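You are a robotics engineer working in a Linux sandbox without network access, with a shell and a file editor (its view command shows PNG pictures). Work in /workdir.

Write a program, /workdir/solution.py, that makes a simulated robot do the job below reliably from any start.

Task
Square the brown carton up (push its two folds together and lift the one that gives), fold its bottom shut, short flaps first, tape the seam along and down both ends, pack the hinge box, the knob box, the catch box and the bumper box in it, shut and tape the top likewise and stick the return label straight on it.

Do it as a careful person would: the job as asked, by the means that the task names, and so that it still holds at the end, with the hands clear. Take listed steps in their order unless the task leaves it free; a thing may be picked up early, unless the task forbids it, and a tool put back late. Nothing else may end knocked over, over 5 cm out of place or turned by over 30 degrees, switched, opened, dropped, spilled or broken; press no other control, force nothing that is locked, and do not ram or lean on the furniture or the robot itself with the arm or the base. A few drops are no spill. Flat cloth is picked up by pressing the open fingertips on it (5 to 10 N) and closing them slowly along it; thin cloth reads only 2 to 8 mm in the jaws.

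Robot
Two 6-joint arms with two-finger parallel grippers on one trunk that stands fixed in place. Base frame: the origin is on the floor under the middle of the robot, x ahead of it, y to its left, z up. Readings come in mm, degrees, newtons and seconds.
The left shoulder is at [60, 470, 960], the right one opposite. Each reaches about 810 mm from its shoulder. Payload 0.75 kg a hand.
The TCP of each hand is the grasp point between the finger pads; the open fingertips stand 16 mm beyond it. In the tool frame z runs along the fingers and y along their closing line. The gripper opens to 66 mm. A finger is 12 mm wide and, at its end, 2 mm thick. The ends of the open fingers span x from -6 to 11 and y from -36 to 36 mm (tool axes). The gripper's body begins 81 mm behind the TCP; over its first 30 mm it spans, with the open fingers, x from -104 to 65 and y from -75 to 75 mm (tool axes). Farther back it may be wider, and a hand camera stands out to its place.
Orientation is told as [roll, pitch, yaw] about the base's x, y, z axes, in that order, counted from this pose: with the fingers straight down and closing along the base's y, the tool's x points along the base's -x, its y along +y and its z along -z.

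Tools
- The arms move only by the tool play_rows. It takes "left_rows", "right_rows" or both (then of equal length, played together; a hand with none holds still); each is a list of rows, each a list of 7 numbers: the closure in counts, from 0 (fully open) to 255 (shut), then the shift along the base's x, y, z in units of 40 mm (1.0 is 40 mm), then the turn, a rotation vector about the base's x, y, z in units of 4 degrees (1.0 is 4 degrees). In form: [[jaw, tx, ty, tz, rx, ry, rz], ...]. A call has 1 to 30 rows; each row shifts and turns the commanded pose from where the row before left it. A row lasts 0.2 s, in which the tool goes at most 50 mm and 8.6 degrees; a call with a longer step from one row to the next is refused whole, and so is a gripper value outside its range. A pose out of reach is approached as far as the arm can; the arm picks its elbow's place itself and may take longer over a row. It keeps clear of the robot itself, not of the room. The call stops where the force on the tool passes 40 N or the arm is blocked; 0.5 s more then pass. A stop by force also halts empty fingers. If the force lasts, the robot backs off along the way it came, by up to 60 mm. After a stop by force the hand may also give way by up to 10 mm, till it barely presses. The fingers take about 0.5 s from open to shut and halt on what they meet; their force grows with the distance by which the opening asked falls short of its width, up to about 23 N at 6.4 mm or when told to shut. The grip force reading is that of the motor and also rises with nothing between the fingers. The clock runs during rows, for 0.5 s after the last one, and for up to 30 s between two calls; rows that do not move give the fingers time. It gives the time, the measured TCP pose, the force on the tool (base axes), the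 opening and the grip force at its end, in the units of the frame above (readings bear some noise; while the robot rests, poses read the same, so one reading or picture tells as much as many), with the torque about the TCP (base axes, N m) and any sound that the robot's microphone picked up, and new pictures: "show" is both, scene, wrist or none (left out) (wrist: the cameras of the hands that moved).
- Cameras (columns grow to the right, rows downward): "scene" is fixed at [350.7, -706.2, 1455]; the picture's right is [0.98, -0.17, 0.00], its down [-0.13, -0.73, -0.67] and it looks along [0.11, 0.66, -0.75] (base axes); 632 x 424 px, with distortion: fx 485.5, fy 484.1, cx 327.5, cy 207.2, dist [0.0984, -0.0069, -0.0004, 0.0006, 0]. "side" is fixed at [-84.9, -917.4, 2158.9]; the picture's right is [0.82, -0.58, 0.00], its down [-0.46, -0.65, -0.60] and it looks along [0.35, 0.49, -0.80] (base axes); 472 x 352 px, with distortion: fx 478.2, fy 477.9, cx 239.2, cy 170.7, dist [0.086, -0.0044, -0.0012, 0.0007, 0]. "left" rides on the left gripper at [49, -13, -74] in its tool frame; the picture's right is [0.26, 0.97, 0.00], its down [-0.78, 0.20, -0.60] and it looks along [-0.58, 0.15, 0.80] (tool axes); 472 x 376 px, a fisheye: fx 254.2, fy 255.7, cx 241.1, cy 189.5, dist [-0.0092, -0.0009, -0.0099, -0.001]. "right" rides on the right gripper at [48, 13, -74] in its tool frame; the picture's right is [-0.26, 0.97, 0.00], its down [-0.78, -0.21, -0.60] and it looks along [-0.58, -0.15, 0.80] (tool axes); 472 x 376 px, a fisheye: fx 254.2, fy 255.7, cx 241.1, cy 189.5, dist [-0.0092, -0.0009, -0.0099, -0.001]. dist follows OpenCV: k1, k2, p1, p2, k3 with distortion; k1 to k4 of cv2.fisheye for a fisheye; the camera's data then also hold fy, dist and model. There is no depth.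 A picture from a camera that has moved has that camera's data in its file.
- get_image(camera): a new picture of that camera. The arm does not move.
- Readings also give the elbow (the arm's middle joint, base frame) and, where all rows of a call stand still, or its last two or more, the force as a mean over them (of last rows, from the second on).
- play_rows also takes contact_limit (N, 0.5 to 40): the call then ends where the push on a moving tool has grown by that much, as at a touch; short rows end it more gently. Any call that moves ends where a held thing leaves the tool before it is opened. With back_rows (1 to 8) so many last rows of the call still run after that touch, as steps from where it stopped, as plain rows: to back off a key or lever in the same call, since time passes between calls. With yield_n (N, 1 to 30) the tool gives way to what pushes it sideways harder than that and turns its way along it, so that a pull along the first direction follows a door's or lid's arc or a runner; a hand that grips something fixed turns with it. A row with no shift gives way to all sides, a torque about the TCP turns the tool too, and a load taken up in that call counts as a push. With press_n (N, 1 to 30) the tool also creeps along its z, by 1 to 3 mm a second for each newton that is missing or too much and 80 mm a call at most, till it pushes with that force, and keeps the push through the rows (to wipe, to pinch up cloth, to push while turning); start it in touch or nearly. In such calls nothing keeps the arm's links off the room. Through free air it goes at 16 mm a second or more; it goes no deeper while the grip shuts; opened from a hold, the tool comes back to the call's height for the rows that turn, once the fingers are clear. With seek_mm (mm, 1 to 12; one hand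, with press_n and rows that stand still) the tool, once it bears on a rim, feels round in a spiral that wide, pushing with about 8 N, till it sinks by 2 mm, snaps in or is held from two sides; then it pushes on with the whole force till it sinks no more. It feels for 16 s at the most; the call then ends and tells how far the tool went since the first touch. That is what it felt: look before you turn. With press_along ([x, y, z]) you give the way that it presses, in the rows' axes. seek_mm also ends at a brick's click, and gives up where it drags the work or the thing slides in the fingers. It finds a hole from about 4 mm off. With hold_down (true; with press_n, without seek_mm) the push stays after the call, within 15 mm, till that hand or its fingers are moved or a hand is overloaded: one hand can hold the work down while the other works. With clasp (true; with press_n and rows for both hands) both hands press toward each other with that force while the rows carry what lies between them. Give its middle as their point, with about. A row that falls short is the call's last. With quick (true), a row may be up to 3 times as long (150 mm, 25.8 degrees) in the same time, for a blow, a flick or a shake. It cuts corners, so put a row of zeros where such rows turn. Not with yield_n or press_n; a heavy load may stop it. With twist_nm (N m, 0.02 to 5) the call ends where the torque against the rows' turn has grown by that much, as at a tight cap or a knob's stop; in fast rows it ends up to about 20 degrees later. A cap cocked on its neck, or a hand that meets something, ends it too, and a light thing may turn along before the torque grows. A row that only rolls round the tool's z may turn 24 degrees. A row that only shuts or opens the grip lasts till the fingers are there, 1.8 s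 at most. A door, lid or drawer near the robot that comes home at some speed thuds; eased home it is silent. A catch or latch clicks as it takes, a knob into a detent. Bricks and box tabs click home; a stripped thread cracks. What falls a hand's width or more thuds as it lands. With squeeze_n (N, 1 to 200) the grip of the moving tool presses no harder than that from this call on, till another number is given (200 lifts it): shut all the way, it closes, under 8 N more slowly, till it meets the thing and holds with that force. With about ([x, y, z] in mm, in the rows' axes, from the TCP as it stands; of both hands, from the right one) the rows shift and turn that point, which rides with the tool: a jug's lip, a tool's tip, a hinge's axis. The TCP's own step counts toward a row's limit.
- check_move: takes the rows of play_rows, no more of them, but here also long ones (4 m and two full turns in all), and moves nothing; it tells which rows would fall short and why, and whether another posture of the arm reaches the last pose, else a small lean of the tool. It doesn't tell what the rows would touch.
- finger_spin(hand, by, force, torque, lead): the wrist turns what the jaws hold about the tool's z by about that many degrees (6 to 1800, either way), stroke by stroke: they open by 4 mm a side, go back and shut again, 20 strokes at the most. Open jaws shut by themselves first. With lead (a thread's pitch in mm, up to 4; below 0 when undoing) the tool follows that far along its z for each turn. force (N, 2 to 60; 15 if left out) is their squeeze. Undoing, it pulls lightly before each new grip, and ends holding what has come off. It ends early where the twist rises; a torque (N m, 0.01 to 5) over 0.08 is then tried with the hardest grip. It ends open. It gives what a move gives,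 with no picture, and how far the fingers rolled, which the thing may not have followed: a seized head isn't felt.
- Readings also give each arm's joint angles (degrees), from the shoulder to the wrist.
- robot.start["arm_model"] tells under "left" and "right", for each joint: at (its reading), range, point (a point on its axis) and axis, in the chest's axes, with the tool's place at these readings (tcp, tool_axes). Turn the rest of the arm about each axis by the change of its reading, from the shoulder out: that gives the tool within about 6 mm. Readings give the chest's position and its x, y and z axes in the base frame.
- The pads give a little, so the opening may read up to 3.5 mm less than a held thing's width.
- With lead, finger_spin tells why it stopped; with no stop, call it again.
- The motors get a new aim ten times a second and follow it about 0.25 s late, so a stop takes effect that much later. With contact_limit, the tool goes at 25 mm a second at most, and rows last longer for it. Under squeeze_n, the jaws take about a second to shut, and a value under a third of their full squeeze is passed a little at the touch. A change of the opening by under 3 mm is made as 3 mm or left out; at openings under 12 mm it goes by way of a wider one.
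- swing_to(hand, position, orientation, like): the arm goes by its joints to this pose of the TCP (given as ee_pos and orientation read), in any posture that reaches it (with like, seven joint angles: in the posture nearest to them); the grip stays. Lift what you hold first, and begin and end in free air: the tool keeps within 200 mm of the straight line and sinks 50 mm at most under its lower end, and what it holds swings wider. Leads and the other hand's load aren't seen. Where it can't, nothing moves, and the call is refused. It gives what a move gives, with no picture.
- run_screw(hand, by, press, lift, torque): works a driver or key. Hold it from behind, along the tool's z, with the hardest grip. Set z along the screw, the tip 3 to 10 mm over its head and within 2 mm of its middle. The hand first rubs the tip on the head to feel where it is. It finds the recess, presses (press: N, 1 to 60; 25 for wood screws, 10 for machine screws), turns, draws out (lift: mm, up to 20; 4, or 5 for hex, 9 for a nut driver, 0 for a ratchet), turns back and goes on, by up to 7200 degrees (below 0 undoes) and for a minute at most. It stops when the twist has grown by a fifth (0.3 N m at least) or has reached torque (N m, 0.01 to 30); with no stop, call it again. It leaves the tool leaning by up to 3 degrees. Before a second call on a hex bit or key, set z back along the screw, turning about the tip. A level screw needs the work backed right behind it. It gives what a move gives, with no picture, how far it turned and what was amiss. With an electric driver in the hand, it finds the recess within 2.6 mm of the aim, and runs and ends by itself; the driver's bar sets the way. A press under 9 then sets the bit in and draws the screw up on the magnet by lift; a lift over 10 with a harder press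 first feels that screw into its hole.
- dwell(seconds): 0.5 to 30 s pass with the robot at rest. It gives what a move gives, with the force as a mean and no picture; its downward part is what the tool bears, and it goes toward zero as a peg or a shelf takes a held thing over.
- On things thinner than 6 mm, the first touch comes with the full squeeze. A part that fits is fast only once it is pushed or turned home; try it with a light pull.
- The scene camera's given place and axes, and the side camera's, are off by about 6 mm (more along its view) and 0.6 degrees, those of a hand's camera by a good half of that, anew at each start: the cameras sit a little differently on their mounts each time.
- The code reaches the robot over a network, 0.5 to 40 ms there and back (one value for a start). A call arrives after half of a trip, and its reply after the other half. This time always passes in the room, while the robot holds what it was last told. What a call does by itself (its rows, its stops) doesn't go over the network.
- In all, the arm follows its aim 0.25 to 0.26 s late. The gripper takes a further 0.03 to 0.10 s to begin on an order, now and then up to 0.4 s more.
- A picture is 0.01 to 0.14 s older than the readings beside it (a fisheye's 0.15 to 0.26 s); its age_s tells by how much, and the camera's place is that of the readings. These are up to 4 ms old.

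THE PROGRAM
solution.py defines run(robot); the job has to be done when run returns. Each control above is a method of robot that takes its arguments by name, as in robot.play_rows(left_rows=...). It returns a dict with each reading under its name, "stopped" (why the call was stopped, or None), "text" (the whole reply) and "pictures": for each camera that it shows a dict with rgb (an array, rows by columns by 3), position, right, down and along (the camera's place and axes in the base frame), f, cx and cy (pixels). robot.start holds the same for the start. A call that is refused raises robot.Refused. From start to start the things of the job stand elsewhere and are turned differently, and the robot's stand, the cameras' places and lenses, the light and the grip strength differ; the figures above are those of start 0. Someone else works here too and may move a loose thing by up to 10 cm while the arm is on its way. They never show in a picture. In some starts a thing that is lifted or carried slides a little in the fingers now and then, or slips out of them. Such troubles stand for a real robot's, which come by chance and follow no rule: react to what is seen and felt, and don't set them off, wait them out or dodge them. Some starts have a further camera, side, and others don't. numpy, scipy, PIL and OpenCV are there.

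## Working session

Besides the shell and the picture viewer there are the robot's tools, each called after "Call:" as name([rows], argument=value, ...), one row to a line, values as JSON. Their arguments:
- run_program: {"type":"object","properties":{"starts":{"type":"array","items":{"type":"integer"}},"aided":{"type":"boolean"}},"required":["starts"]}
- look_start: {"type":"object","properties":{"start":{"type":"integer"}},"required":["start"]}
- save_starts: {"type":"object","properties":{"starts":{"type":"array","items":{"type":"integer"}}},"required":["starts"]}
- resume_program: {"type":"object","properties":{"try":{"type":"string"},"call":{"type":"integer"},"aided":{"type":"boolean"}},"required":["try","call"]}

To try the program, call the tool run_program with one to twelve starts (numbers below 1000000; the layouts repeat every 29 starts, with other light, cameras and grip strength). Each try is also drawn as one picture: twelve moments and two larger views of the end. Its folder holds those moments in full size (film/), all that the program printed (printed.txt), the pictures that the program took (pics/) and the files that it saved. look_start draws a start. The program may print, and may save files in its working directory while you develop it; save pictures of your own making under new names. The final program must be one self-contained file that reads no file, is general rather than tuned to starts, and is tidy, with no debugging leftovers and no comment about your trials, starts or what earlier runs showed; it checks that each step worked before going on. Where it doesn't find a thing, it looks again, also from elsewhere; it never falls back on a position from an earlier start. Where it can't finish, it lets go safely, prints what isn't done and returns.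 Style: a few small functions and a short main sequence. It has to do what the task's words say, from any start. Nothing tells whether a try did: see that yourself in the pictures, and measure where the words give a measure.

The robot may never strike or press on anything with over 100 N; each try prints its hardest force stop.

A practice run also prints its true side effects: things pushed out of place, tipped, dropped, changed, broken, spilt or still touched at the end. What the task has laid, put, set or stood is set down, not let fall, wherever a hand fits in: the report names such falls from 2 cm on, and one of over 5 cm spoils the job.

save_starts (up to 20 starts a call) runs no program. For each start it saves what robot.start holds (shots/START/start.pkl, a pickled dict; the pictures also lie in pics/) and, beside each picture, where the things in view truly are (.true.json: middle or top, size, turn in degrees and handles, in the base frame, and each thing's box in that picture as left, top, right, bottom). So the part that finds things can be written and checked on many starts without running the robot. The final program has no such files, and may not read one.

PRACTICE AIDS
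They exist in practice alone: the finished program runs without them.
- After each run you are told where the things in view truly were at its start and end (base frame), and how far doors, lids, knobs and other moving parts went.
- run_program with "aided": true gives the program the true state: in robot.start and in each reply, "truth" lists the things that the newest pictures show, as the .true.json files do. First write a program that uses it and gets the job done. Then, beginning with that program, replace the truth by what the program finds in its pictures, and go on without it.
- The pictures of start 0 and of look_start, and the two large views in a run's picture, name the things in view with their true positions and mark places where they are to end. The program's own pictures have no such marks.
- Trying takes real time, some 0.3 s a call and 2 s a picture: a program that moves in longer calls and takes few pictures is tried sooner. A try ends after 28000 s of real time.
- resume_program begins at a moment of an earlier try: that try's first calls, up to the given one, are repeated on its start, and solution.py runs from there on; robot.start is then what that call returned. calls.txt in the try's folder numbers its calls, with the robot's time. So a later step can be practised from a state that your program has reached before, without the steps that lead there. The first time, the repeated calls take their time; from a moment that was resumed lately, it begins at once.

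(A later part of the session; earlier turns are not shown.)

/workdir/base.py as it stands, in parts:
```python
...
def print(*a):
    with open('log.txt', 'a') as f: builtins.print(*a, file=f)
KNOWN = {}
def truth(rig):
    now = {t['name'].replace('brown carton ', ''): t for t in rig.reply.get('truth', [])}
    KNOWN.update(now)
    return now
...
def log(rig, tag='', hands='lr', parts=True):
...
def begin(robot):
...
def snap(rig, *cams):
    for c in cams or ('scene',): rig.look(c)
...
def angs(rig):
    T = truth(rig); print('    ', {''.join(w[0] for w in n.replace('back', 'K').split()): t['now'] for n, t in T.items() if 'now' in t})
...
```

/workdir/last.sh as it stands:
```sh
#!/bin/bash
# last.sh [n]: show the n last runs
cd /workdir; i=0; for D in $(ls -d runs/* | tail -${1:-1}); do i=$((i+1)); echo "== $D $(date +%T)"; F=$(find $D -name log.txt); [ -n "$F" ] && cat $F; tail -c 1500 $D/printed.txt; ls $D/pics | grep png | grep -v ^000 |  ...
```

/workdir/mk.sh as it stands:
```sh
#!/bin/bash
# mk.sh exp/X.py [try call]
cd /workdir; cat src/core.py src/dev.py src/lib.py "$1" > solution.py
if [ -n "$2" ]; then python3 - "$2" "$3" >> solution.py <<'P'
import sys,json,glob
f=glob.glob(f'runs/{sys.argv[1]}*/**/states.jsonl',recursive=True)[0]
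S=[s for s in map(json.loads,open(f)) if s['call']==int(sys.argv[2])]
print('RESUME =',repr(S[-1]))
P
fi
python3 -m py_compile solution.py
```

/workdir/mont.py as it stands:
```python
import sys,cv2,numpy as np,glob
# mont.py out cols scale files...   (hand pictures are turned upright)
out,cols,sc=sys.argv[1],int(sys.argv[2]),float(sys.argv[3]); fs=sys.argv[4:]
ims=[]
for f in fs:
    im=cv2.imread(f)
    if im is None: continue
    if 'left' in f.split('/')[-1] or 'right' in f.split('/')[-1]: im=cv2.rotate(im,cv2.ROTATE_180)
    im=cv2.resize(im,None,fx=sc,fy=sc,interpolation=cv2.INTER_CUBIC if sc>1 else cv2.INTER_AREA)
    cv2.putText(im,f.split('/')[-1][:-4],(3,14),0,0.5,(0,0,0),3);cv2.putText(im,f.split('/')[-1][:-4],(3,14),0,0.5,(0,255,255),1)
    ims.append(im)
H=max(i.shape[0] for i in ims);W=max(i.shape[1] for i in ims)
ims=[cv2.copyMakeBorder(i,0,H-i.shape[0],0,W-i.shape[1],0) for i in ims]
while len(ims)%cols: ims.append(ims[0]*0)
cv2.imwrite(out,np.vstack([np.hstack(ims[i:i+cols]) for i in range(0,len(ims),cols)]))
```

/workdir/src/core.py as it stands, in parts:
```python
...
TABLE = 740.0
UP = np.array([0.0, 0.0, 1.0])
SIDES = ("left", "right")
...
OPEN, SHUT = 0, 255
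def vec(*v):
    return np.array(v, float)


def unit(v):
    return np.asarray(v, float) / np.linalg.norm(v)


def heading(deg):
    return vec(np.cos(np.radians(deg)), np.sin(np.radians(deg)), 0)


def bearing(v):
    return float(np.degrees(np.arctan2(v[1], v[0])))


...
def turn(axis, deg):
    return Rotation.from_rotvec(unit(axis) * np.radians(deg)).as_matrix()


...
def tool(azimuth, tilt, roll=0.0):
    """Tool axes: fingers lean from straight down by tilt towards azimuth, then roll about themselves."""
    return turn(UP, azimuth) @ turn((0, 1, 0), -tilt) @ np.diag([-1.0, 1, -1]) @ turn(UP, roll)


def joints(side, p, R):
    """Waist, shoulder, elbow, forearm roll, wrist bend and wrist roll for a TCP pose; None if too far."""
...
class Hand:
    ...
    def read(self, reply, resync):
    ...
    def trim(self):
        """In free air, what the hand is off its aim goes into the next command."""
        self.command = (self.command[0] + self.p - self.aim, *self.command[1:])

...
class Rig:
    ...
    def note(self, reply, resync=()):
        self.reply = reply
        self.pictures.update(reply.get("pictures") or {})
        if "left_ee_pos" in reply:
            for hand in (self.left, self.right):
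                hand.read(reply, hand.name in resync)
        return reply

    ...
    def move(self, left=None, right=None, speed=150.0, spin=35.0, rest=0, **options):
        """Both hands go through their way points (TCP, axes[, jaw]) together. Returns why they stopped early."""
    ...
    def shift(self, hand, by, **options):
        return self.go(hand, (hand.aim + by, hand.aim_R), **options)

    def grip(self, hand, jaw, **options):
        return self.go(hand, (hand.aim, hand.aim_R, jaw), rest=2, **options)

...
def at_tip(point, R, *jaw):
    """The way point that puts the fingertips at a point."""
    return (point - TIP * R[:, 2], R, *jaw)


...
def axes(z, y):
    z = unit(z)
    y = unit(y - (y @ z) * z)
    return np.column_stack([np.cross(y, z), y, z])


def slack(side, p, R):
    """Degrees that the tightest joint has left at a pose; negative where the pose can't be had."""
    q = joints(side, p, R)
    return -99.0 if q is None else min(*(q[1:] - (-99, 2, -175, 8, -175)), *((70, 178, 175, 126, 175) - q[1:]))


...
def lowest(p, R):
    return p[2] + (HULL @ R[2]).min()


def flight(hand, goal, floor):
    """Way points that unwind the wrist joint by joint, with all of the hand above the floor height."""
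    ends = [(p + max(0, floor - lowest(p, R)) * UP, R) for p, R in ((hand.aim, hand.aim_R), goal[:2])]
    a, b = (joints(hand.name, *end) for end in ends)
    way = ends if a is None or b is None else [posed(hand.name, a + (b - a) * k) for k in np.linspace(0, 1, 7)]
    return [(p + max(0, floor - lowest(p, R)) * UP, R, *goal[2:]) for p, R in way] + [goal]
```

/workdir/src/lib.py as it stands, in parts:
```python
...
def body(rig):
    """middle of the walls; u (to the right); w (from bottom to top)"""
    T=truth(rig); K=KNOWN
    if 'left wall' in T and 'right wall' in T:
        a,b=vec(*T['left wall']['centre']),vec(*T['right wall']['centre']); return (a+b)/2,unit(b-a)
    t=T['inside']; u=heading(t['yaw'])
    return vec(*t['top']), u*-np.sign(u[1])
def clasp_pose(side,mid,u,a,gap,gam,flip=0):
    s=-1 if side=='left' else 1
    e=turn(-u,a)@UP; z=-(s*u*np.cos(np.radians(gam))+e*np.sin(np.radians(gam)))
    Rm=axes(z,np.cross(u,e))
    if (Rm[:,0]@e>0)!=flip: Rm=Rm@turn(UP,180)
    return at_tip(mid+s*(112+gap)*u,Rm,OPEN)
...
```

View /workdir/runs/024_start6/film.png

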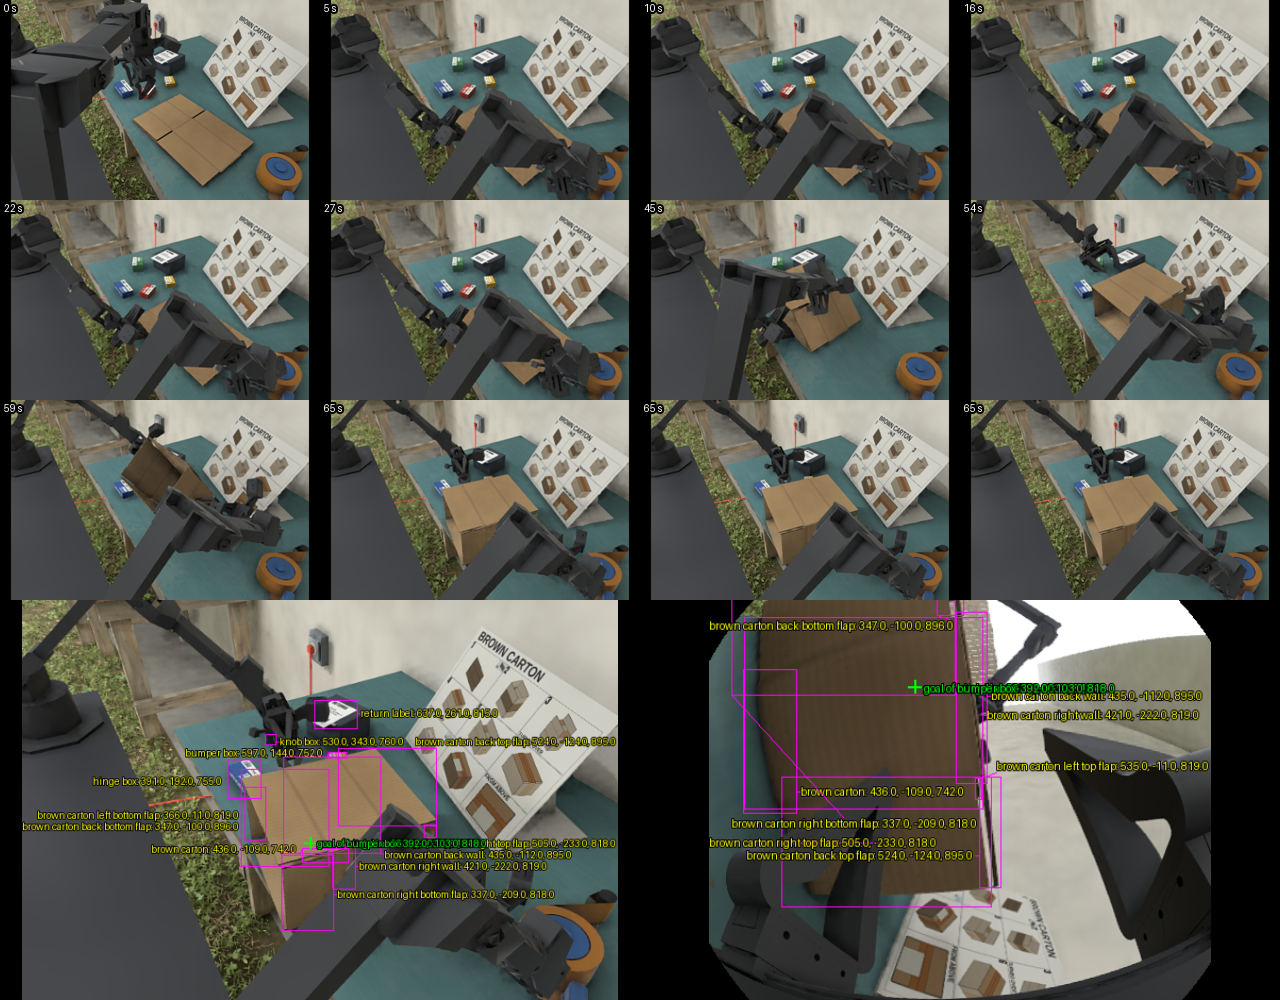

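```bash
cd /workdir; python3 - <<'E'
s=open('/workdir/src/lib.py').read()
s=s[:s.index('def clasp_pose')]
s+='''
def clasp_pose(side,mid,u,a,gap,gam):
    s=-1 if side=='left' else 1
    R=turn(-u,0)@tool(bearing(-s*u),90-gam,0)
    R=turn(-s*R[:,2]*-1,a)@R@turn(UP,FLIP)
    return at_tip(mid+s*(112+gap)*u,R,SHUT)
FLIP=0
def carton_tilt(rig):
    T=truth(rig); return [ (n[:6],t.get('tilt'),t.get('centre',t.get('top'))) for n,t in T.items() if n in('brown carton','inside')]
def tumble(rig, g0, u, g1, u1, top, roll, gam=30, a0=0, squeeze=10, high=175):
    L,R=rig.left,rig.right
    both=lambda mids: dict(left=[clasp_pose('left',*m,gam) for m in mids],right=[clasp_pose('right',*m,gam) for m in mids])
    for h in (L,R): print([ (joints(h.name,*clasp_pose(h.name,*m,gam)[:2])) for m in ((g0,u,a0,0),(g1,u1,a0+roll,0))], clasp_pose(h.name,g0,u,a0,0,gam)[1][:,0]*10)
    w=both([(g0+60*UP,u,a0,35)])
    rig.move(left=flight(L,w['left'][0],TABLE+high),right=flight(R,w['right'][0],TABLE+high),speed=200,spin=42)
    rig.move(**both([(g0,u,a0,20)])); L.trim(); R.trim(); log(rig,'beside')
    rig.move(**both([(g0,u,a0,-squeeze)]),speed=40); log(rig,'clasped')
    a=vec(*g0[:2],TABLE+top); b=vec(*g1[:2],TABLE+top)
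    rig.move(**both([(a,u,a0+roll*0.7,-squeeze)]),speed=60,spin=30); log(rig,'lifted')
    rig.move(**both([(b,u1,a0+roll,-squeeze)]),speed=60,spin=30); log(rig,'turned')
    rig.move(**both([(g1-4*UP,u1,a0+roll,-squeeze)]),speed=40); log(rig,'down')
    rig.move(**both([(g1-4*UP,u1,a0+roll,15),(g1+10*UP,u1,a0+roll,45)]),speed=60); log(rig,'let go')
'''
open('/workdir/src/lib.py','w').write(s)
E
cat > exp/e7.py <<'E'
def run(robot):
    rig=begin(robot); L,R=rig.left,rig.right
    c,u=body(rig); v=np.cross(UP,u)
    tumble(rig,c-33*v,u,vec(410,-110,TABLE+160),heading(-90),195,0); snap(rig,'scene'); log(rig); angs(rig)
E
./mk.sh exp/e7.py 023_start6 37; cat src/core.py src/dev.py src/lib.py > base.py; python3 -c "
from base import *
import builtins
for s in SIDES:
  for a in (0,45):
    p,R,_=clasp_pose(s,vec(470,-80,817),heading(-80),a,0,30); builtins.print(s,a,R[:,0]*10,R[:,2]*10,joints(s,p,R),lowest(p,R))
"
```

```text
left 0 [-1.  5. -9.] [ 2. -9. -5.] [ -36.   41.   98. -102.   38.  131.] 809.2083487540115
left 45 [-8.  2. -6.] [ 2. -9. -5.] [ -36.   41.   98. -102.   38.   86.] 794.9545923149514
right 0 [ 1. -5. -9.] [-2.  9. -5.] [  12.   45.   89.   68.   69. -129.] 809.2083487540115
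right 45 [-6. -5. -6.] [-2.  9. -5.] [ 12.  45.  89.  68.  69. -84.] 794.9545923149514
```

Call:
resume_program(try="023_start6", call=37, aided=true)

```text
start 6: the program ran to its end; ended at 64 s after 8 calls; force stops 0; side effects: none; picture: runs/025_start6/film.png
truly, at the start (base frame, mm): brown carton middle [493.0, -78.0, 742.0], turned -79.0 degrees; hinge box middle [391.0, 192.0, 755.0], turned 93.0 degrees; brown carton inside top [450.0, -86.0, 818.0], turned -79.0 degrees; knob box middle [530.0, 343.0, 760.0], turned -116.0 degrees; catch box middle [477.0, 127.0, 754.0], turned 36.0 degrees; bumper box middle [597.0, 144.0, 752.0], turned -108.0 degrees; return label middle [637.0, 261.0, 815.0], turned -75.0 degrees; brown carton front bottom flap middle [406.0, -94.0, 742.0], turned to 0.0 degrees (shut 90.0, open 0.0); brown carton left bottom flap middle [404.0, -59.0, 748.0], turned to 0.0 degrees (shut 90.0, open 0.0); brown carton back bottom flap middle [434.0, -242.0, 751.0], turned to 0.0 degrees (shut 90.0, open 0.0); label feeder middle [663.0, 268.0, 777.0], turned -75.0 degrees; brown carton right bottom flap middle [444.0, -275.0, 744.0], turned to -0.0 degrees (shut 90.0, open 0.0); brown carton left wall middle [487.0, -43.0, 748.0], turned to 2.0 degrees (shut 90.0, open 0.0); brown carton back wall middle [521.0, -225.0, 751.0], turned to 178.0 degrees (shut 90.0, open 0.0); brown carton right wall middle [528.0, -260.0, 744.0], turned to 2.0 degrees (shut 90.0, open 0.0); brown carton left top flap middle [570.0, -28.0, 748.0], turned to 0.0 degrees (shut 90.0, open 0.0)
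truly, at the end (base frame, mm): brown carton middle [508.0, -84.0, 742.0], turned -80.0 degrees; hinge box middle [391.0, 192.0, 755.0], turned 93.0 degrees; brown carton inside top [464.0, -92.0, 818.0], turned -80.0 degrees; knob box middle [530.0, 343.0, 760.0], turned -116.0 degrees; catch box middle [477.0, 127.0, 754.0], turned 36.0 degrees; bumper box middle [597.0, 144.0, 752.0], turned -108.0 degrees; return label middle [637.0, 261.0, 815.0], turned -75.0 degrees; brown carton left bottom flap middle [406.0, 5.0, 819.0], turned to 0.8 degrees (shut 90.0, open 0.0); brown carton left wall middle [490.0, 20.0, 819.0], turned to 85.4 degrees (shut 90.0, open 0.0); brown carton right bottom flap middle [445.0, -214.0, 818.0], turned to 1.4 degrees (shut 90.0, open 0.0); brown carton right wall middle [529.0, -200.0, 818.0], turned to 85.4 degrees (shut 90.0, open 0.0); brown carton back bottom flap middle [423.0, -111.0, 894.0], turned to 1.6 degrees (shut 90.0, open 0.0); brown carton back wall middle [510.0, -96.0, 895.0], turned to 94.6 degrees (shut 90.0, open 0.0); brown carton left top flap middle [574.0, 35.0, 819.0], turned to -0.0 degrees (shut 90.0, open 0.0); brown carton back top flap middle [598.0, -80.0, 895.0], turned to 0.0 degrees (shut 90.0, open 0.0); brown carton front bottom flap middle [421.0, -100.0, 742.0], turned to 0.9 degrees (shut 90.0, open 0.0)
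truly, parts that move: brown carton front bottom flap turns from 90 (shut) to 0 (open) degrees: 0 at the start, -0.3 to 0.9 on the way, 0.9 at the end; brown carton left bottom flap turns from 90 (shut) to 0 (open) degrees: 0 at the start, 0 to 0.8 on the way, 0.8 at the end; brown carton back bottom flap turns from 90 (shut) to 0 (open) degrees: 0 at the start, -1.2 to 1.6 on the way, 1.6 at the end; brown carton right bottom flap turns from 90 (shut) to 0 (open) degrees: -0 at the start, -0 to 1.5 on the way, 1.4 at the end; brown carton left wall turns from 90 (shut) to 0 (open) degrees: 2 at the start, 2 to 91.1 on the way, 85.4 at the end; brown carton back wall turns from 90 (shut) to 0 (open) degrees: 178 at the start, 88.9 to 178 on the way, 94.6 at the end; brown carton right wall turns from 90 (shut) to 0 (open) degrees: 2 at the start, 2 to 91.1 on the way, 85.4 at the end; brown carton left top flap turns from 90 (shut) to 0 (open) degrees: 0 at the start, 0 to 0 on the way, -0 at the end
```

```bash
cd /workdir; ./last.sh
```

```text
== runs/025_start6 19:09:19
[array([ -35.,   41.,   97., -101.,   38.,  130.]), array([-39.,  31.,  95., -83.,  43., 112.])] [-1.  5. -9.]
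[array([  12.,   45.,   88.,   68.,   69., -128.]), array([  10.,   18.,  119.,   75.,   62., -130.])] [ 1. -5. -9.]
[beside] #39 l: tip 449,52,821 e -1,1,2 F -4,3,3 w0 | r: tip 498,-209,818 e 2,1,-1 F -4,-1,2 w0 | lw=91 carton:506,-75,742 y-80 inside:462,-83,819 y-80
[clasped] #40 l: tip 461,27,817 e 6,6,-2 F -5,8,3 w0 | r: tip 497,-190,815 e 6,-10,-4 F 2,-4,0 w0 | lw=90 carton:506,-78,742 y-80 inside:463,-86,819 y-80
[lifted] #41 l: tip 457,20,933 e 2,-1,-2 F 0,0,-3 w0 | r: tip 491,-179,935 e 1,1,-0 F 0,1,-3 w0 | lw=88 carton:508,-84,742 y-80 inside:465,-92,819 y-80
[turned] #42 l: tip 412,-9,935 e 2,-1,0 F -5,4,0 w0 | r: tip 409,-212,934 e -1,0,-1 F 5,0,-3 w0 | lw=88 carton:508,-84,742 y-80 inside:465,-92,819 y-80
[down] #43 l: tip 410,-9,896 e -0,-1,-0 F 0,-0,2 w0 | r: tip 408,-212,896 e -2,-0,0 F 0,-1,2 w0 | Kbf=2 lw=85 carton:508,-84,742 y-80 inside:464,-92,818 y-80
[let go] #44 l: tip 412,47,908 e 1,-0,-2 F 5,-5,-3 w0 | r: tip 411,-268,909 e 1,-1,-0 F 6,1,-4 w0 | Kbf=2 lw=85 carton:508,-84,742 y-80 inside:464,-92,818 y-80
[] #45 l: tip 412,47,908 e 1,-0,-2 F 5,-5,-3 w0 | r: tip 411,-268,909 e 1,-1,-0 F 6,1,-4 w0 | Kbf=2 lw=85 carton:508,-84,742 y-80 inside:464,-92,818 y-80
     {'lbf': 0.8, 'lw': 85.4, 'rbf': 1.4, 'rw': 85.4, 'Kbf': 1.6, 'Kw': 94.6, 'ltf': -0.0, 'Ktf': 0.0, 'fbf': 0.9}
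056_scene 
```

```bash
cd /workdir; ls runs/025_start6/film; python3 mont.py v/a.png 2 1.0 $(ls runs/025_start6/film/*.png | sed -n '8,11p'); python3 - <<'E'
import json
for l in map(json.loads,open('/workdir/runs/025_start6/truth.jsonl')):
    if l['call'] in (39,40,41): print(l['call'],l['time_s'],l['left_orientation'],l['right_orientation'],l['left_ft_torque'],len(l['kw'].get('left_rows',[])))
E
```

```text
00_47s.png
01_47s.png
02_54s.png
03_54s.png
04_54s.png
05_61s.png
06_61s.png
07_64s.png
08_64s.png
09_64s.png
10_64s.png
11_64s.png
39 55.2 [0.1, -59.8, -80.1] [0.3, -59.8, 100.1] [0.08, -0.04, -0.01] 3
40 56.5 [0.1, -59.7, -79.4] [-0.2, -59.5, 99.7] [-0.12, 0.09, -0.08] 4
41 59.1 [0.4, -60.0, -80.1] [-0.6, -59.8, 100.6] [0.02, -0.04, 0.15] 10
```

View /workdir/v/a.png

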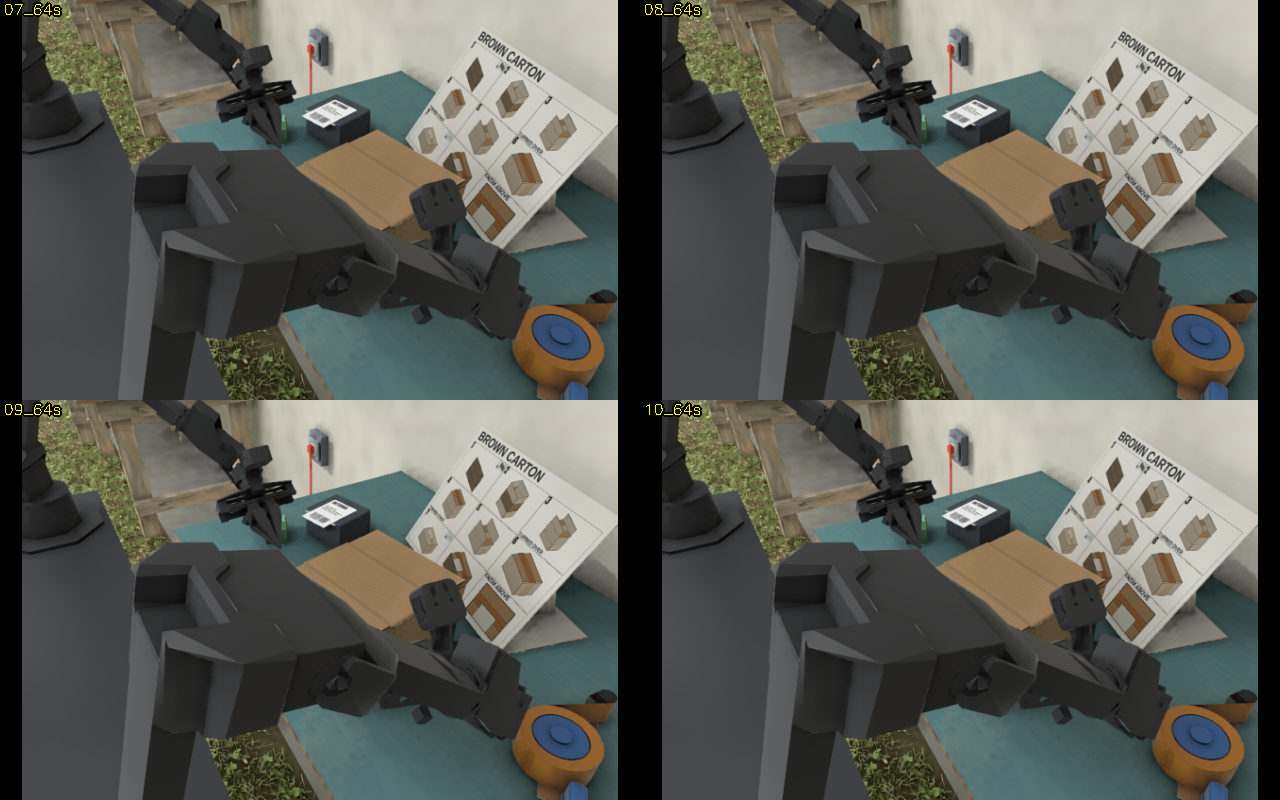

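```bash
cd /workdir; python3 - <<'E'
s=open('/workdir/src/lib.py').read()
s=s.replace("""    rig.move(**both([(a,u,a0+roll*0.7,-squeeze)]),speed=60,spin=30); log(rig,'lifted')
""","""    for k in (.15,.4,.7,1):
        rig.move(**both([(g0+(a-g0)*k,u,a0+roll*0.7*k,-squeeze)]),speed=60,spin=30); log(rig,'lifted')
""")
open('/workdir/src/lib.py','w').write(s)
E
cat > exp/e7.py <<'E'
def run(robot):
    rig=begin(robot); L,R=rig.left,rig.right
    c,u=body(rig); v=np.cross(UP,u)
    tumble(rig,c-33*v,u,vec(410,-110,TABLE+160),heading(-90),195,0,gam=25,squeeze=24); snap(rig,'scene'); log(rig); angs(rig)
E
./mk.sh exp/e7.py 023_start6 37
```

```text
(no output)
```

Call:
resume_program(try="023_start6", call=37, aided=true)

```text
start 6: the program ran to its end; ended at 67 s after 11 calls; force stops 0; side effects: none; picture: runs/026_start6/film.png
truly, at the start (base frame, mm): brown carton middle [493.0, -78.0, 742.0], turned -79.0 degrees; hinge box middle [391.0, 192.0, 755.0], turned 93.0 degrees; brown carton inside top [450.0, -86.0, 818.0], turned -79.0 degrees; knob box middle [530.0, 343.0, 760.0], turned -116.0 degrees; catch box middle [477.0, 127.0, 754.0], turned 36.0 degrees; bumper box middle [597.0, 144.0, 752.0], turned -108.0 degrees; return label middle [637.0, 261.0, 815.0], turned -75.0 degrees; brown carton front bottom flap middle [406.0, -94.0, 742.0], turned to 0.0 degrees (shut 90.0, open 0.0); brown carton left bottom flap middle [404.0, -59.0, 748.0], turned to 0.0 degrees (shut 90.0, open 0.0); brown carton back bottom flap middle [434.0, -242.0, 751.0], turned to 0.0 degrees (shut 90.0, open 0.0); label feeder middle [663.0, 268.0, 777.0], turned -75.0 degrees; brown carton right bottom flap middle [444.0, -275.0, 744.0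], turned to -0.0 degrees (shut 90.0, open 0.0); brown carton left wall middle [487.0, -43.0, 748.0], turned to 2.0 degrees (shut 90.0, open 0.0); brown carton back wall middle [521.0, -225.0, 751.0], turned to 178.0 degrees (shut 90.0, open 0.0); brown carton right wall middle [528.0, -260.0, 744.0], turned to 2.0 degrees (shut 90.0, open 0.0); brown carton left top flap middle [570.0, -28.0, 748.0], turned to 0.0 degrees (shut 90.0, open 0.0)
truly, at the end (base frame, mm): brown carton middle [507.0, -121.0, 742.0], turned -77.0 degrees; hinge box middle [391.0, 192.0, 755.0], turned 93.0 degrees; knob box middle [530.0, 343.0, 760.0], turned -116.0 degrees; catch box middle [477.0, 127.0, 754.0], turned 36.0 degrees; bumper box middle [597.0, 144.0, 752.0], turned -108.0 degrees; return label middle [637.0, 261.0, 815.0], turned -75.0 degrees; brown carton right bottom flap middle [450.0, -247.0, 819.0], turned to 1.4 degrees (shut 90.0, open 0.0); brown carton left bottom flap middle [398.0, -31.0, 819.0], turned to 0.8 degrees (shut 90.0, open 0.0); brown carton left wall middle [481.0, -11.0, 819.0], turned to 91.2 degrees (shut 90.0, open 0.0); brown carton back bottom flap middle [420.0, -139.0, 896.0], turned to -0.9 degrees (shut 90.0, open 0.0); brown carton right wall middle [533.0, -229.0, 819.0], turned to 91.2 degrees (shut 90.0, open 0.0); brown carton left top flap middle [564.0, 9.0, 819.0], turned to -0.0 degrees (shut 90.0, open 0.0); brown carton back wall middle [506.0, -118.0, 895.0], turned to 88.8 degrees (shut 90.0, open 0.0); brown carton right top flap middle [615.0, -209.0, 818.0], turned to -0.0 degrees (shut 90.0, open 0.0); brown carton front bottom flap middle [421.0, -142.0, 742.0], turned to -0.1 degrees (shut 90.0, open 0.0); brown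 carton back top flap middle [593.0, -98.0, 895.0], turned to 0.0 degrees (shut 90.0, open 0.0)
truly, parts that move: brown carton front bottom flap turns from 90 (shut) to 0 (open) degrees: 0 at the start, -0.3 to 0 on the way, -0.1 at the end; brown carton left bottom flap turns from 90 (shut) to 0 (open) degrees: 0 at the start, 0 to 0.8 on the way, 0.8 at the end; brown carton back bottom flap turns from 90 (shut) to 0 (open) degrees: 0 at the start, -1.2 to 0 on the way, -0.9 at the end; brown carton right bottom flap turns from 90 (shut) to 0 (open) degrees: -0 at the start, -0 to 1.5 on the way, 1.4 at the end; brown carton left wall turns from 90 (shut) to 0 (open) degrees: 2 at the start, 2 to 126 on the way, 91.2 at the end; brown carton back wall turns from 90 (shut) to 0 (open) degrees: 178 at the start, 54 to 178 on the way, 88.8 at the end; brown carton right wall turns from 90 (shut) to 0 (open) degrees: 2 at the start, 2 to 126 on the way, 91.2 at the end; brown carton left top flap turns from 90 (shut) to 0 (open) degrees: 0 at the start, 0 to 0 on the way, -0 at the end
```

```bash
cd /workdir; ./last.sh
```

```text
== runs/026_start6 19:10:59
[array([ -34.,   42.,   99., -109.,   43.,  139.]), array([-38.,  32.,  97., -92.,  46., 121.])] [-1.  4. -9.]
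[array([  11.,   47.,   87.,   72.,   72., -131.]), array([   8.,   20.,  120.,   79.,   66., -136.])] [ 1. -4. -9.]
[beside] #39 l: tip 449,52,820 e -1,2,1 F -3,2,3 w0 | r: tip 498,-208,819 e 2,1,0 F -4,-1,2 w0 | lw=91 carton:506,-75,742 y-80 inside:462,-83,819 y-80
[clasped] #40 l: tip 468,15,817 e 10,8,-2 F -4,6,2 w0 | r: tip 496,-180,816 e 8,-14,-3 F -2,-3,2 w0 | lw=118 carton:510,-96,764 y-80 t11 inside:469,-119,839 y-80
[lifted] #41 l: tip 461,9,833 e 3,2,-3 F 5,-1,-5 w0 | r: tip 491,-172,834 e 2,-5,-2 F 5,0,-4 w0 | lw=126 carton:508,-103,771 y-78 t15
[lifted] #42 l: tip 460,9,862 e 2,2,-3 F 4,-2,-5 w0 | r: tip 491,-172,864 e 2,-5,-1 F 6,-0,-4 w0 | lw=126 carton:510,-111,772 y-78 t16
[lifted] #43 l: tip 459,6,898 e 1,-1,-2 F 0,-0,-4 w0 | r: tip 489,-167,900 e 0,-1,-0 F 3,0,-3 w0 | lw=96 carton:507,-121,742 y-77
[lifted] #44 l: tip 458,5,934 e -0,-2,-1 F 1,-2,-3 w0 | r: tip 489,-167,933 e 0,-0,-2 F 2,1,-4 w0 | lw=91 carton:507,-121,742 y-77
[turned] #45 l: tip 413,-23,934 e 3,-1,-1 F -4,3,1 w0 | r: tip 409,-198,934 e -1,-0,-1 F 6,2,-2 w0 | lw=91 carton:507,-121,742 y-77
[down] #46 l: tip 411,-24,896 e 1,-2,-0 F 1,-0,1 w0 | r: tip 409,-199,896 e -1,-1,0 F 1,-0,2 w0 | lw=91 carton:507,-121,742 y-77
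[let go] #47 l: tip 412,46,908 e 2,-1,-2 F 4,-4,-3 w0 | r: tip 411,-268,908 e 1,-1,-2 F 5,1,-3 w0 | lw=91 carton:507,-121,742 y-77
[] #48 l: tip 412,46,908 e 2,-1,-2 F 4,-4,-3 w0 | r: tip 411,-268,908 e 1,-1,-2 F 5,1,-3 w0 | lw=91 carton:507,-121,742 y-77
     {'rbf': 1.4, 'lbf': 0.8, 'lw': 91.2, 'Kbf': -0.9, 'rw': 91.2, 'ltf': -0.0, 'Kw': 88.8, 'rtf': -0.0, 'fbf': -0.1, 'Ktf': 0.0}
060_scene 
```

```bash
cd /workdir; python3 - <<'E'
s=open('/workdir/src/core.py').read()
s=s.replace('''HULL =''','''def ease(side, path):
    """The least slack along a path; negative where the wrist would have to flip."""
    least = min(slack(side, *w[:2]) for w in path)
    if least > 0 and np.abs(np.diff([joints(side, *w[:2]) for w in path], axis=0)).max(initial=0) > 170:
        return -1.0
    return least


HULL =''')
open('/workdir/src/core.py','w').write(s)
s=open('/workdir/src/lib.py').read()
s+='''
def stand_path(c,u,c1,u1,beta,th0,du=15):
    def at(mid,u,th,hand,back=0,jaw=SHUT):
        v=np.cross(UP,u); Q=turn(-u,th); H=turn(-u,hand)
        z=H@(v*np.cos(np.radians(beta))-u*np.sin(np.radians(beta))); R=axes(z,H@UP)
        if R[:,0]@u<0: R=R@turn(UP,180)
        return (mid+Q@(77*UP-115*v)+du*u-back*z,R,jaw)
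    way=[at(c,u,0,th0,55,OPEN),at(c,u,0,th0,0,OPEN)]
    for th in (15,30,45,60,75,90):
        k=max(0,(th-30)/60); mid=c+(c1-c)*k; r=np.radians(th)
        mid[2]=TABLE+max(127*np.sin(r)+77*np.cos(r),149*(th>59))+(22 if th>40 else 0)
        way.append(at(mid,unit(u+(u1-u)*k),th,max(th,th0)))
    return way+[at(vec(*c1[:2],TABLE+127),u1,90,90)]
def stand_up(rig,c,u,c1,u1):
    R=rig.right
    opts=[(min(ease('right',stand_path(c,u,c1,u1,b,t)),15)-0.2*abs(t-30)-0.1*abs(b-25),b,t) for b in (0,10,20,30,35) for t in (20,30,40,50)]
    _,b,t=max(opts); way=stand_path(c,u,c1,u1,b,t); print('stand',max(opts),[joints('right',*w[:2]) for w in way[1::2]])
    rig.move(right=flight(R,way[0],TABLE+175),speed=200,spin=42); R.trim()
    rig.move(right=way[1],speed=80); log(rig,'at flap','r')
    rig.grip(R,SHUT); log(rig,'pinched','r')
    rig.move(right=way[2:5],speed=100); log(rig,'45','r')
    rig.move(right=way[5:-1],speed=100); log(rig,'hanging','r')
    rig.move(right=way[-1],speed=50); log(rig,'down','r')
    rig.grip(R,128); rig.shift(R,-55*R.aim_R[:,2]); log(rig,'off','r')
'''
open('/workdir/src/lib.py','w').write(s)
E
cat > exp/e7.py <<'E'
def run(robot):
    rig=begin(robot); L,R=rig.left,rig.right
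    c,u=body(rig); v=np.cross(UP,u)
    rig.move(left=flight(L,(vec(330,200,1050),tool(-45,20)),TABLE+175),speed=200,spin=42)
    stand_up(rig,c,u,vec(410,-110,0),heading(-90)); snap(rig,'scene'); log(rig); angs(rig)
E
./mk.sh exp/e7.py 023_start6 37; cat src/core.py src/dev.py src/lib.py > base.py; python3 -c "
from base import *
import builtins
for c,yaw in (((506,-74),-80),((450,-135),-90),((318,-41),-74),((374,-150),-65),((480,-160),-108),((450,-170),-54)):
  builtins.print(c,yaw,np.array([[ease('right',stand_path(vec(*c,817),heading(yaw),vec(410,-110,0),heading(-90),b,t)) for b in (0,10,20,30,35)] for t in (20,30,40,50)]).tolist().__repr__()[:0],np.array([[ease('right',stand_path(vec(*c,817),heading(yaw),vec(410,-110,0),heading(-90),b,t)) for b in (0,10,20,30,35)] for t in (20,30,40,50)]).ravel())
"
```

```text
(506, -74) -80  [-99.  20.   6.  -5.  -4. -99.  20.   6.  -5.  -0. -99.  18.   4.  -4.  -1. -99.  15.   1.  -3.  -1.]
(450, -135) -90  [-99.  29.  21.  11.   7. -99.  29.  21.  11.   7. -99.  29.  17.   2.  -5. -99.  25.  12.  -0.  -7.]
(318, -41) -74  [-99.  29.  25.  12.   7. -99.  29.  25.  12.   7. -99.  29.  20.   5.  -2. -99.  28.  15.   3.  -5.]
(374, -150) -65  [-99.   8.  -1.  -1.  -1. -99.   8.  -2.  -1.  -1. -99.   6.  -4.  -1.  -1. -99.   3.  -2.  -1.  -1.]
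(480, -160) -108  [-99.  29.  33.  18.  11. -99.  29.  33.  18.  11. -99.  29.  33.  18.  11. -99.  29.  27.  16.  10.]
(450, -170) -54  [-99.  -1.  -1.  -1.  -1. -99.  -1.  -1.  -1.  -1. -99.  -1.  -4.  -1.  -1. -99.   7.  -2.  -4.  -2.]
```

Call:
resume_program(try="023_start6", call=37, aided=true)

```text
start 6: the program ran to its end; ended at 69 s after 10 calls; force stops 0; side effects: none; picture: runs/027_start6/film.png
truly, at the start (base frame, mm): brown carton middle [493.0, -78.0, 742.0], turned -79.0 degrees; hinge box middle [391.0, 192.0, 755.0], turned 93.0 degrees; brown carton inside top [450.0, -86.0, 818.0], turned -79.0 degrees; knob box middle [530.0, 343.0, 760.0], turned -116.0 degrees; catch box middle [477.0, 127.0, 754.0], turned 36.0 degrees; bumper box middle [597.0, 144.0, 752.0], turned -108.0 degrees; return label middle [637.0, 261.0, 815.0], turned -75.0 degrees; brown carton front bottom flap middle [406.0, -94.0, 742.0], turned to 0.0 degrees (shut 90.0, open 0.0); brown carton left bottom flap middle [404.0, -59.0, 748.0], turned to 0.0 degrees (shut 90.0, open 0.0); brown carton back bottom flap middle [434.0, -242.0, 751.0], turned to 0.0 degrees (shut 90.0, open 0.0); label feeder middle [663.0, 268.0, 777.0], turned -75.0 degrees; brown carton right bottom flap middle [444.0, -275.0, 744.0], turned to -0.0 degrees (shut 90.0, open 0.0); brown carton left wall middle [487.0, -43.0, 748.0], turned to 2.0 degrees (shut 90.0, open 0.0); brown carton back wall middle [521.0, -225.0, 751.0], turned to 178.0 degrees (shut 90.0, open 0.0); brown carton right wall middle [528.0, -260.0, 744.0], turned to 2.0 degrees (shut 90.0, open 0.0); brown carton left top flap middle [570.0, -28.0, 748.0], turned to 0.0 degrees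 (shut 90.0, open 0.0)
truly, at the end (base frame, mm): brown carton middle [340.0, -80.0, 866.0], turned -94.0 degrees; hinge box middle [391.0, 192.0, 755.0], turned 93.0 degrees; brown carton inside top [416.0, -86.0, 911.0], turned -94.0 degrees; knob box middle [530.0, 343.0, 760.0], turned -116.0 degrees; catch box middle [477.0, 127.0, 754.0], turned 36.0 degrees; bumper box middle [597.0, 144.0, 752.0], turned -108.0 degrees; return label middle [637.0, 261.0, 815.0], turned -75.0 degrees; brown carton back bottom flap middle [498.0, -93.0, 955.0], turned to -6.9 degrees (shut 90.0, open 0.0); brown carton right bottom flap middle [408.0, -197.0, 951.0], turned to 1.4 degrees (shut 90.0, open 0.0); brown carton back wall middle [493.0, -93.0, 866.0], turned to 90.5 degrees (shut 90.0, open 0.0); brown carton front bottom flap middle [341.0, -80.0, 955.0], turned to 1.3 degrees (shut 90.0, open 0.0); brown carton right wall middle [408.0, -198.0, 866.0], turned to 89.5 degrees (shut 90.0, open 0.0); brown carton left bottom flap middle [425.0, 25.0, 951.0], turned to 0.8 degrees (shut 90.0, open 0.0); brown carton left wall middle [425.0, 25.0, 866.0], turned to 89.5 degrees (shut 90.0, open 0.0); brown carton back top flap middle [493.0, -93.0, 778.0], turned to 0.0 degrees (shut 90.0, open 0.0); brown carton right top flap middle [408.0, -198.0, 782.0], turned to -0.0 degrees (shut 90.0, open 0.0)
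truly, parts that move: brown carton front bottom flap turns from 90 (shut) to 0 (open) degrees: 0 at the start, -0.3 to 1.4 on the way, 1.3 at the end; brown carton left bottom flap turns from 90 (shut) to 0 (open) degrees: 0 at the start, 0 to 0.8 on the way, 0.8 at the end; brown carton back bottom flap turns from 90 (shut) to 0 (open) degrees: 0 at the start, -20.8 to 0 on the way, -6.9 at the end; brown carton right bottom flap turns from 90 (shut) to 0 (open) degrees: -0 at the start, -0 to 1.5 on the way, 1.4 at the end; brown carton left wall turns from 90 (shut) to 0 (open) degrees: 2 at the start, 2 to 92.1 on the way, 89.5 at the end; brown carton back wall turns from 90 (shut) to 0 (open) degrees: 178 at the start, 87.9 to 178 on the way, 90.5 at the end; brown carton right wall turns from 90 (shut) to 0 (open) degrees: 2 at the start, 2 to 92.1 on the way, 89.5 at the end; brown carton left top flap turns from 90 (shut) to 0 (open) degrees: 0 at the start, 0 to 0 on the way, 0 at the end
```

```bash
cd /workdir; ./last.sh
```

```text
== runs/027_start6 19:14:02
stand (13.5, 10, 30) [array([  60.,   19.,  122., -111.,   35.,   53.]), array([ 54.,  12., 108., -82.,  28.,  14.]), array([ 46.,  18.,  74., -13.,  59., -48.]), array([ 36.,  39.,  38.,   8.,  97., -53.])]
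[at flap] #40 r: tip 407,-103,889 e -0,0,1 F -2,-3,2 w66 | lw=91 carton:506,-75,742 y-80 inside:462,-83,819 y-80
[pinched] #41 r: tip 412,-96,905 e 4,8,17 F 1,-0,10 w4 | Kbf=-21 lw=92 carton:511,-74,742 y-81 inside:467,-81,818 y-81
[45] #42 r: tip 469,-99,1030 e 1,-2,-1 F -3,-5,-2 w2 | Kbf=-7 lw=90 carton:431,-70,850 y-86 t42 inside:450,-75,937 y-86
[hanging] #43 r: tip 490,-124,1011 e 2,-2,0 F -8,-6,-5 w2 | Kbf=-8 lw=90 carton:340,-85,916 y-93 t86 inside:413,-92,966 y-93
[down] #44 r: tip 488,-124,963 e 2,-2,-3 F 10,7,1 w2 | Kbf=-8 lw=90 carton:338,-84,871 y-94 t87 inside:412,-91,920 y-94
[off] #46 r: tip 489,-133,1023 e 2,-1,2 F -8,-5,-3 w32 | Kbf=-7 lw=90 carton:340,-80,866 y-94 t90 inside:416,-86,911 y-94
[] #47 l: tip 333,198,1037 e -0,2,2 F 3,-2,0 w0 | r: tip 489,-133,1023 e 2,-1,2 F -8,-5,-3 w32 | Kbf=-7 lw=90 carton:340,-80,866 y-94 t90 inside:416,-86,911 y-94
     {'Kbf': -6.9, 'rbf': 1.4, 'Kw': 90.5, 'fbf': 1.3, 'rw': 89.5, 'lbf': 0.8, 'lw': 89.5, 'Ktf': 0.0, 'rtf': -0.0}
059_scene 
```

```bash
cd /workdir; cat >> src/lib.py <<'E'
def upright(rig):
    T=truth(rig); K=KNOWN
    for a,b,s in (('left wall','right wall',0),('left top flap','right top flap',0)):
        if a in T and b in T:
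            a,b=vec(*T[a]['centre']),vec(*T[b]['centre']); c=(a+b)/2; u=b-a; u[2]=0; return vec(*c[:2],TABLE),unit(u)*-np.sign(u[1])
    t=T['inside']; u=heading(t['yaw'])
    return vec(*t['top'][:2],TABLE), u*-np.sign(u[1])
def on_flap(hinge,inward,a,r,off=5):
    a=np.radians(a); return hinge+r*(UP*np.cos(a)+inward*np.sin(a))+off*(UP*np.sin(a)-inward*np.cos(a))
def short_flaps(rig,c,u,z,top=130,hold=10,tilt=38):
    L,R=rig.left,rig.right; au=bearing(u)
    Rs={L:tool(au,tilt),R:tool(au+180,tilt)}; sg={L:-1,R:1}
    W=lambda h,a,r,off=5: at_tip(on_flap(c+sg[h]*110*u+z*UP,-sg[h]*u,a,r,off),Rs[h],SHUT)
    both=lambda ws: dict(left=[W(L,*w) for w in ws],right=[W(R,*w) for w in ws])
    print([joints(h.name,*W(h,*w)[:2]) for h in (L,R) for w in ((0,55),(130,42))])
    rig.move(left=flight(L,W(L,0,55,35),TABLE+z+100),right=flight(R,W(R,0,55,35),TABLE+z+100),speed=200,spin=42); L.trim(); R.trim()
    rig.move(**both([(0,55),(20,55),(45,55),(70,52),(90,48)]),speed=70); log(rig,'90')
    rig.move(**both([(110,45),(top,42)]),speed=50); log(rig,'over')
    rig.note(rig.robot.dwell(seconds=hold)); log(rig,'held')
    rig.move(**both([(90,42),(45,42,10),(0,60,35)]),speed=100); log(rig,'off')
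E
cat > exp/e8.py <<'E'
def run(robot):
    rig=begin(robot); L,R=rig.left,rig.right
    c,u=upright(rig); print(c,u*100)
    short_flaps(rig,c,u,173.3); snap(rig,'left','right'); rig.note(rig.robot.dwell(seconds=5)); log(rig); angs(rig)
E
./mk.sh exp/e8.py 027_start6 47
```

```text
(no output)
```

Call:
resume_program(try="027_start6", call=47, aided=true)

```text
start 6: the program ran to its end; ended at 95 s after 8 calls; force stops 0; side effects: none; picture: runs/028_start6/film.png
truly, at the start (base frame, mm): brown carton middle [493.0, -78.0, 742.0], turned -79.0 degrees; hinge box middle [391.0, 192.0, 755.0], turned 93.0 degrees; brown carton inside top [450.0, -86.0, 818.0], turned -79.0 degrees; knob box middle [530.0, 343.0, 760.0], turned -116.0 degrees; catch box middle [477.0, 127.0, 754.0], turned 36.0 degrees; bumper box middle [597.0, 144.0, 752.0], turned -108.0 degrees; return label middle [637.0, 261.0, 815.0], turned -75.0 degrees; brown carton front bottom flap middle [406.0, -94.0, 742.0], turned to 0.0 degrees (shut 90.0, open 0.0); brown carton left bottom flap middle [404.0, -59.0, 748.0], turned to 0.0 degrees (shut 90.0, open 0.0); brown carton back bottom flap middle [434.0, -242.0, 751.0], turned to 0.0 degrees (shut 90.0, open 0.0); label feeder middle [663.0, 268.0, 777.0], turned -75.0 degrees; brown carton right bottom flap middle [444.0, -275.0, 744.0], turned to -0.0 degrees (shut 90.0, open 0.0); brown carton left wall middle [487.0, -43.0, 748.0], turned to 2.0 degrees (shut 90.0, open 0.0); brown carton back wall middle [521.0, -225.0, 751.0], turned to 178.0 degrees (shut 90.0, open 0.0); brown carton right wall middle [528.0, -260.0, 744.0], turned to 2.0 degrees (shut 90.0, open 0.0); brown carton left top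 flap middle [570.0, -28.0, 748.0], turned to 0.0 degrees (shut 90.0, open 0.0)
truly, at the end (base frame, mm): brown carton middle [337.0, -80.0, 866.0], turned -94.0 degrees; hinge box middle [391.0, 192.0, 755.0], turned 93.0 degrees; brown carton inside top [414.0, -86.0, 911.0], turned -94.0 degrees; knob box middle [530.0, 343.0, 760.0], turned -116.0 degrees; catch box middle [477.0, 127.0, 754.0], turned 36.0 degrees; bumper box middle [597.0, 144.0, 752.0], turned -108.0 degrees; return label middle [637.0, 261.0, 815.0], turned -75.0 degrees; brown carton left bottom flap middle [419.0, -12.0, 925.0], turned to 71.8 degrees (shut 90.0, open 0.0); brown carton right bottom flap middle [409.0, -162.0, 925.0], turned to 72.7 degrees (shut 90.0, open 0.0); brown carton left wall middle [422.0, 25.0, 866.0], turned to 88.9 degrees (shut 90.0, open 0.0); brown carton right wall middle [406.0, -199.0, 866.0], turned to 88.9 degrees (shut 90.0, open 0.0); brown carton back bottom flap middle [495.0, -94.0, 955.0], turned to -6.9 degrees (shut 90.0, open 0.0); brown carton front bottom flap middle [338.0, -80.0, 955.0], turned to 1.3 degrees (shut 90.0, open 0.0); brown carton back wall middle [490.0, -94.0, 866.0], turned to 91.1 degrees (shut 90.0, open 0.0); brown carton left top flap middle [422.0, 25.0, 782.0], turned to -0.0 degrees (shut 90.0, open 0.0); brown carton right top flap middle [406.0, -199.0, 782.0], turned to -0.0 degrees (shut 90.0, open 0.0)
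truly, parts that move: brown carton front bottom flap turns from 90 (shut) to 0 (open) degrees: 0 at the start, -0.3 to 1.4 on the way, 1.3 at the end; brown carton left bottom flap turns from 90 (shut) to 0 (open) degrees: 0 at the start, 0 to 120.1 on the way, 71.8 at the end; brown carton back bottom flap turns from 90 (shut) to 0 (open) degrees: 0 at the start, -20.8 to 0 on the way, -6.9 at the end; brown carton right bottom flap turns from 90 (shut) to 0 (open) degrees: -0 at the start, -0 to 122 on the way, 72.7 at the end; brown carton left wall turns from 90 (shut) to 0 (open) degrees: 2 at the start, 2 to 92.1 on the way, 88.9 at the end; brown carton back wall turns from 90 (shut) to 0 (open) degrees: 178 at the start, 87.9 to 178 on the way, 91.1 at the end; brown carton right wall turns from 90 (shut) to 0 (open) degrees: 2 at the start, 2 to 92.1 on the way, 88.9 at the end; brown carton left top flap turns from 90 (shut) to 0 (open) degrees: 0 at the start, 0 to 0 on the way, -0 at the end
```

```bash
cd /workdir; ./last.sh
```

```text
== runs/028_start6 19:17:00
[416. -86. 740.] [  -8. -100.    0.]
[array([-39.,  28.,  74., -36.,  60.,  68.]), array([-43.,  37.,  73., -38.,  51.,  71.]), array([ 22.,   5., 107.,  42.,  56., -84.]), array([ 27.,  16., 110.,  49.,  44., -91.])]
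[90] #49 l: tip 426,-26,927 e 5,-1,8 F 3,-2,7 w0 | r: tip 411,-144,925 e -1,4,7 F 2,1,6 w0 | Kbf=-7 lbf=75 lw=89 rbf=77 carton:334,-80,866 y-94 t90 inside:410,-86,911 y-94
[over] #50 l: tip 418,-20,894 e -5,-8,4 F 6,-7,3 w0 | r: tip 409,-154,895 e -2,6,4 F 1,2,6 w0 | Kbf=-7 lbf=120 lw=89 rbf=119 carton:337,-81,866 y-94 t90 inside:414,-86,911 y-94
[held] #51 l: tip 418,-19,895 e -4,-7,5 F 3,-5,2 w0 | r: tip 408,-155,892 e -3,6,2 F -1,2,4 w0 | Kbf=-7 lbf=120 lw=89 rbf=122 carton:337,-81,866 y-94 t90 inside:414,-86,911 y-94
[off] #52 l: tip 430,57,972 e 3,-1,-1 F 5,-4,-1 w0 | r: tip 405,-228,974 e -0,3,1 F 6,2,-1 w0 | Kbf=-7 lbf=72 lw=89 rbf=73 carton:337,-80,866 y-94 t90 inside:414,-86,911 y-94
[] #55 l: tip 429,57,973 e 2,-1,-0 F 6,-4,-1 w0 | r: tip 404,-229,974 e -2,2,0 F 4,2,0 w0 | Kbf=-7 lbf=72 lw=89 rbf=73 carton:337,-80,866 y-94 t90 inside:414,-86,911 y-94
     {'lbf': 71.8, 'rbf': 72.7, 'lw': 88.9, 'rw': 88.9, 'Kbf': -6.9, 'fbf': 1.3, 'Kw': 91.1, 'ltf': -0.0, 'rtf': -0.0}
060_scene 068_left 069_right 
```

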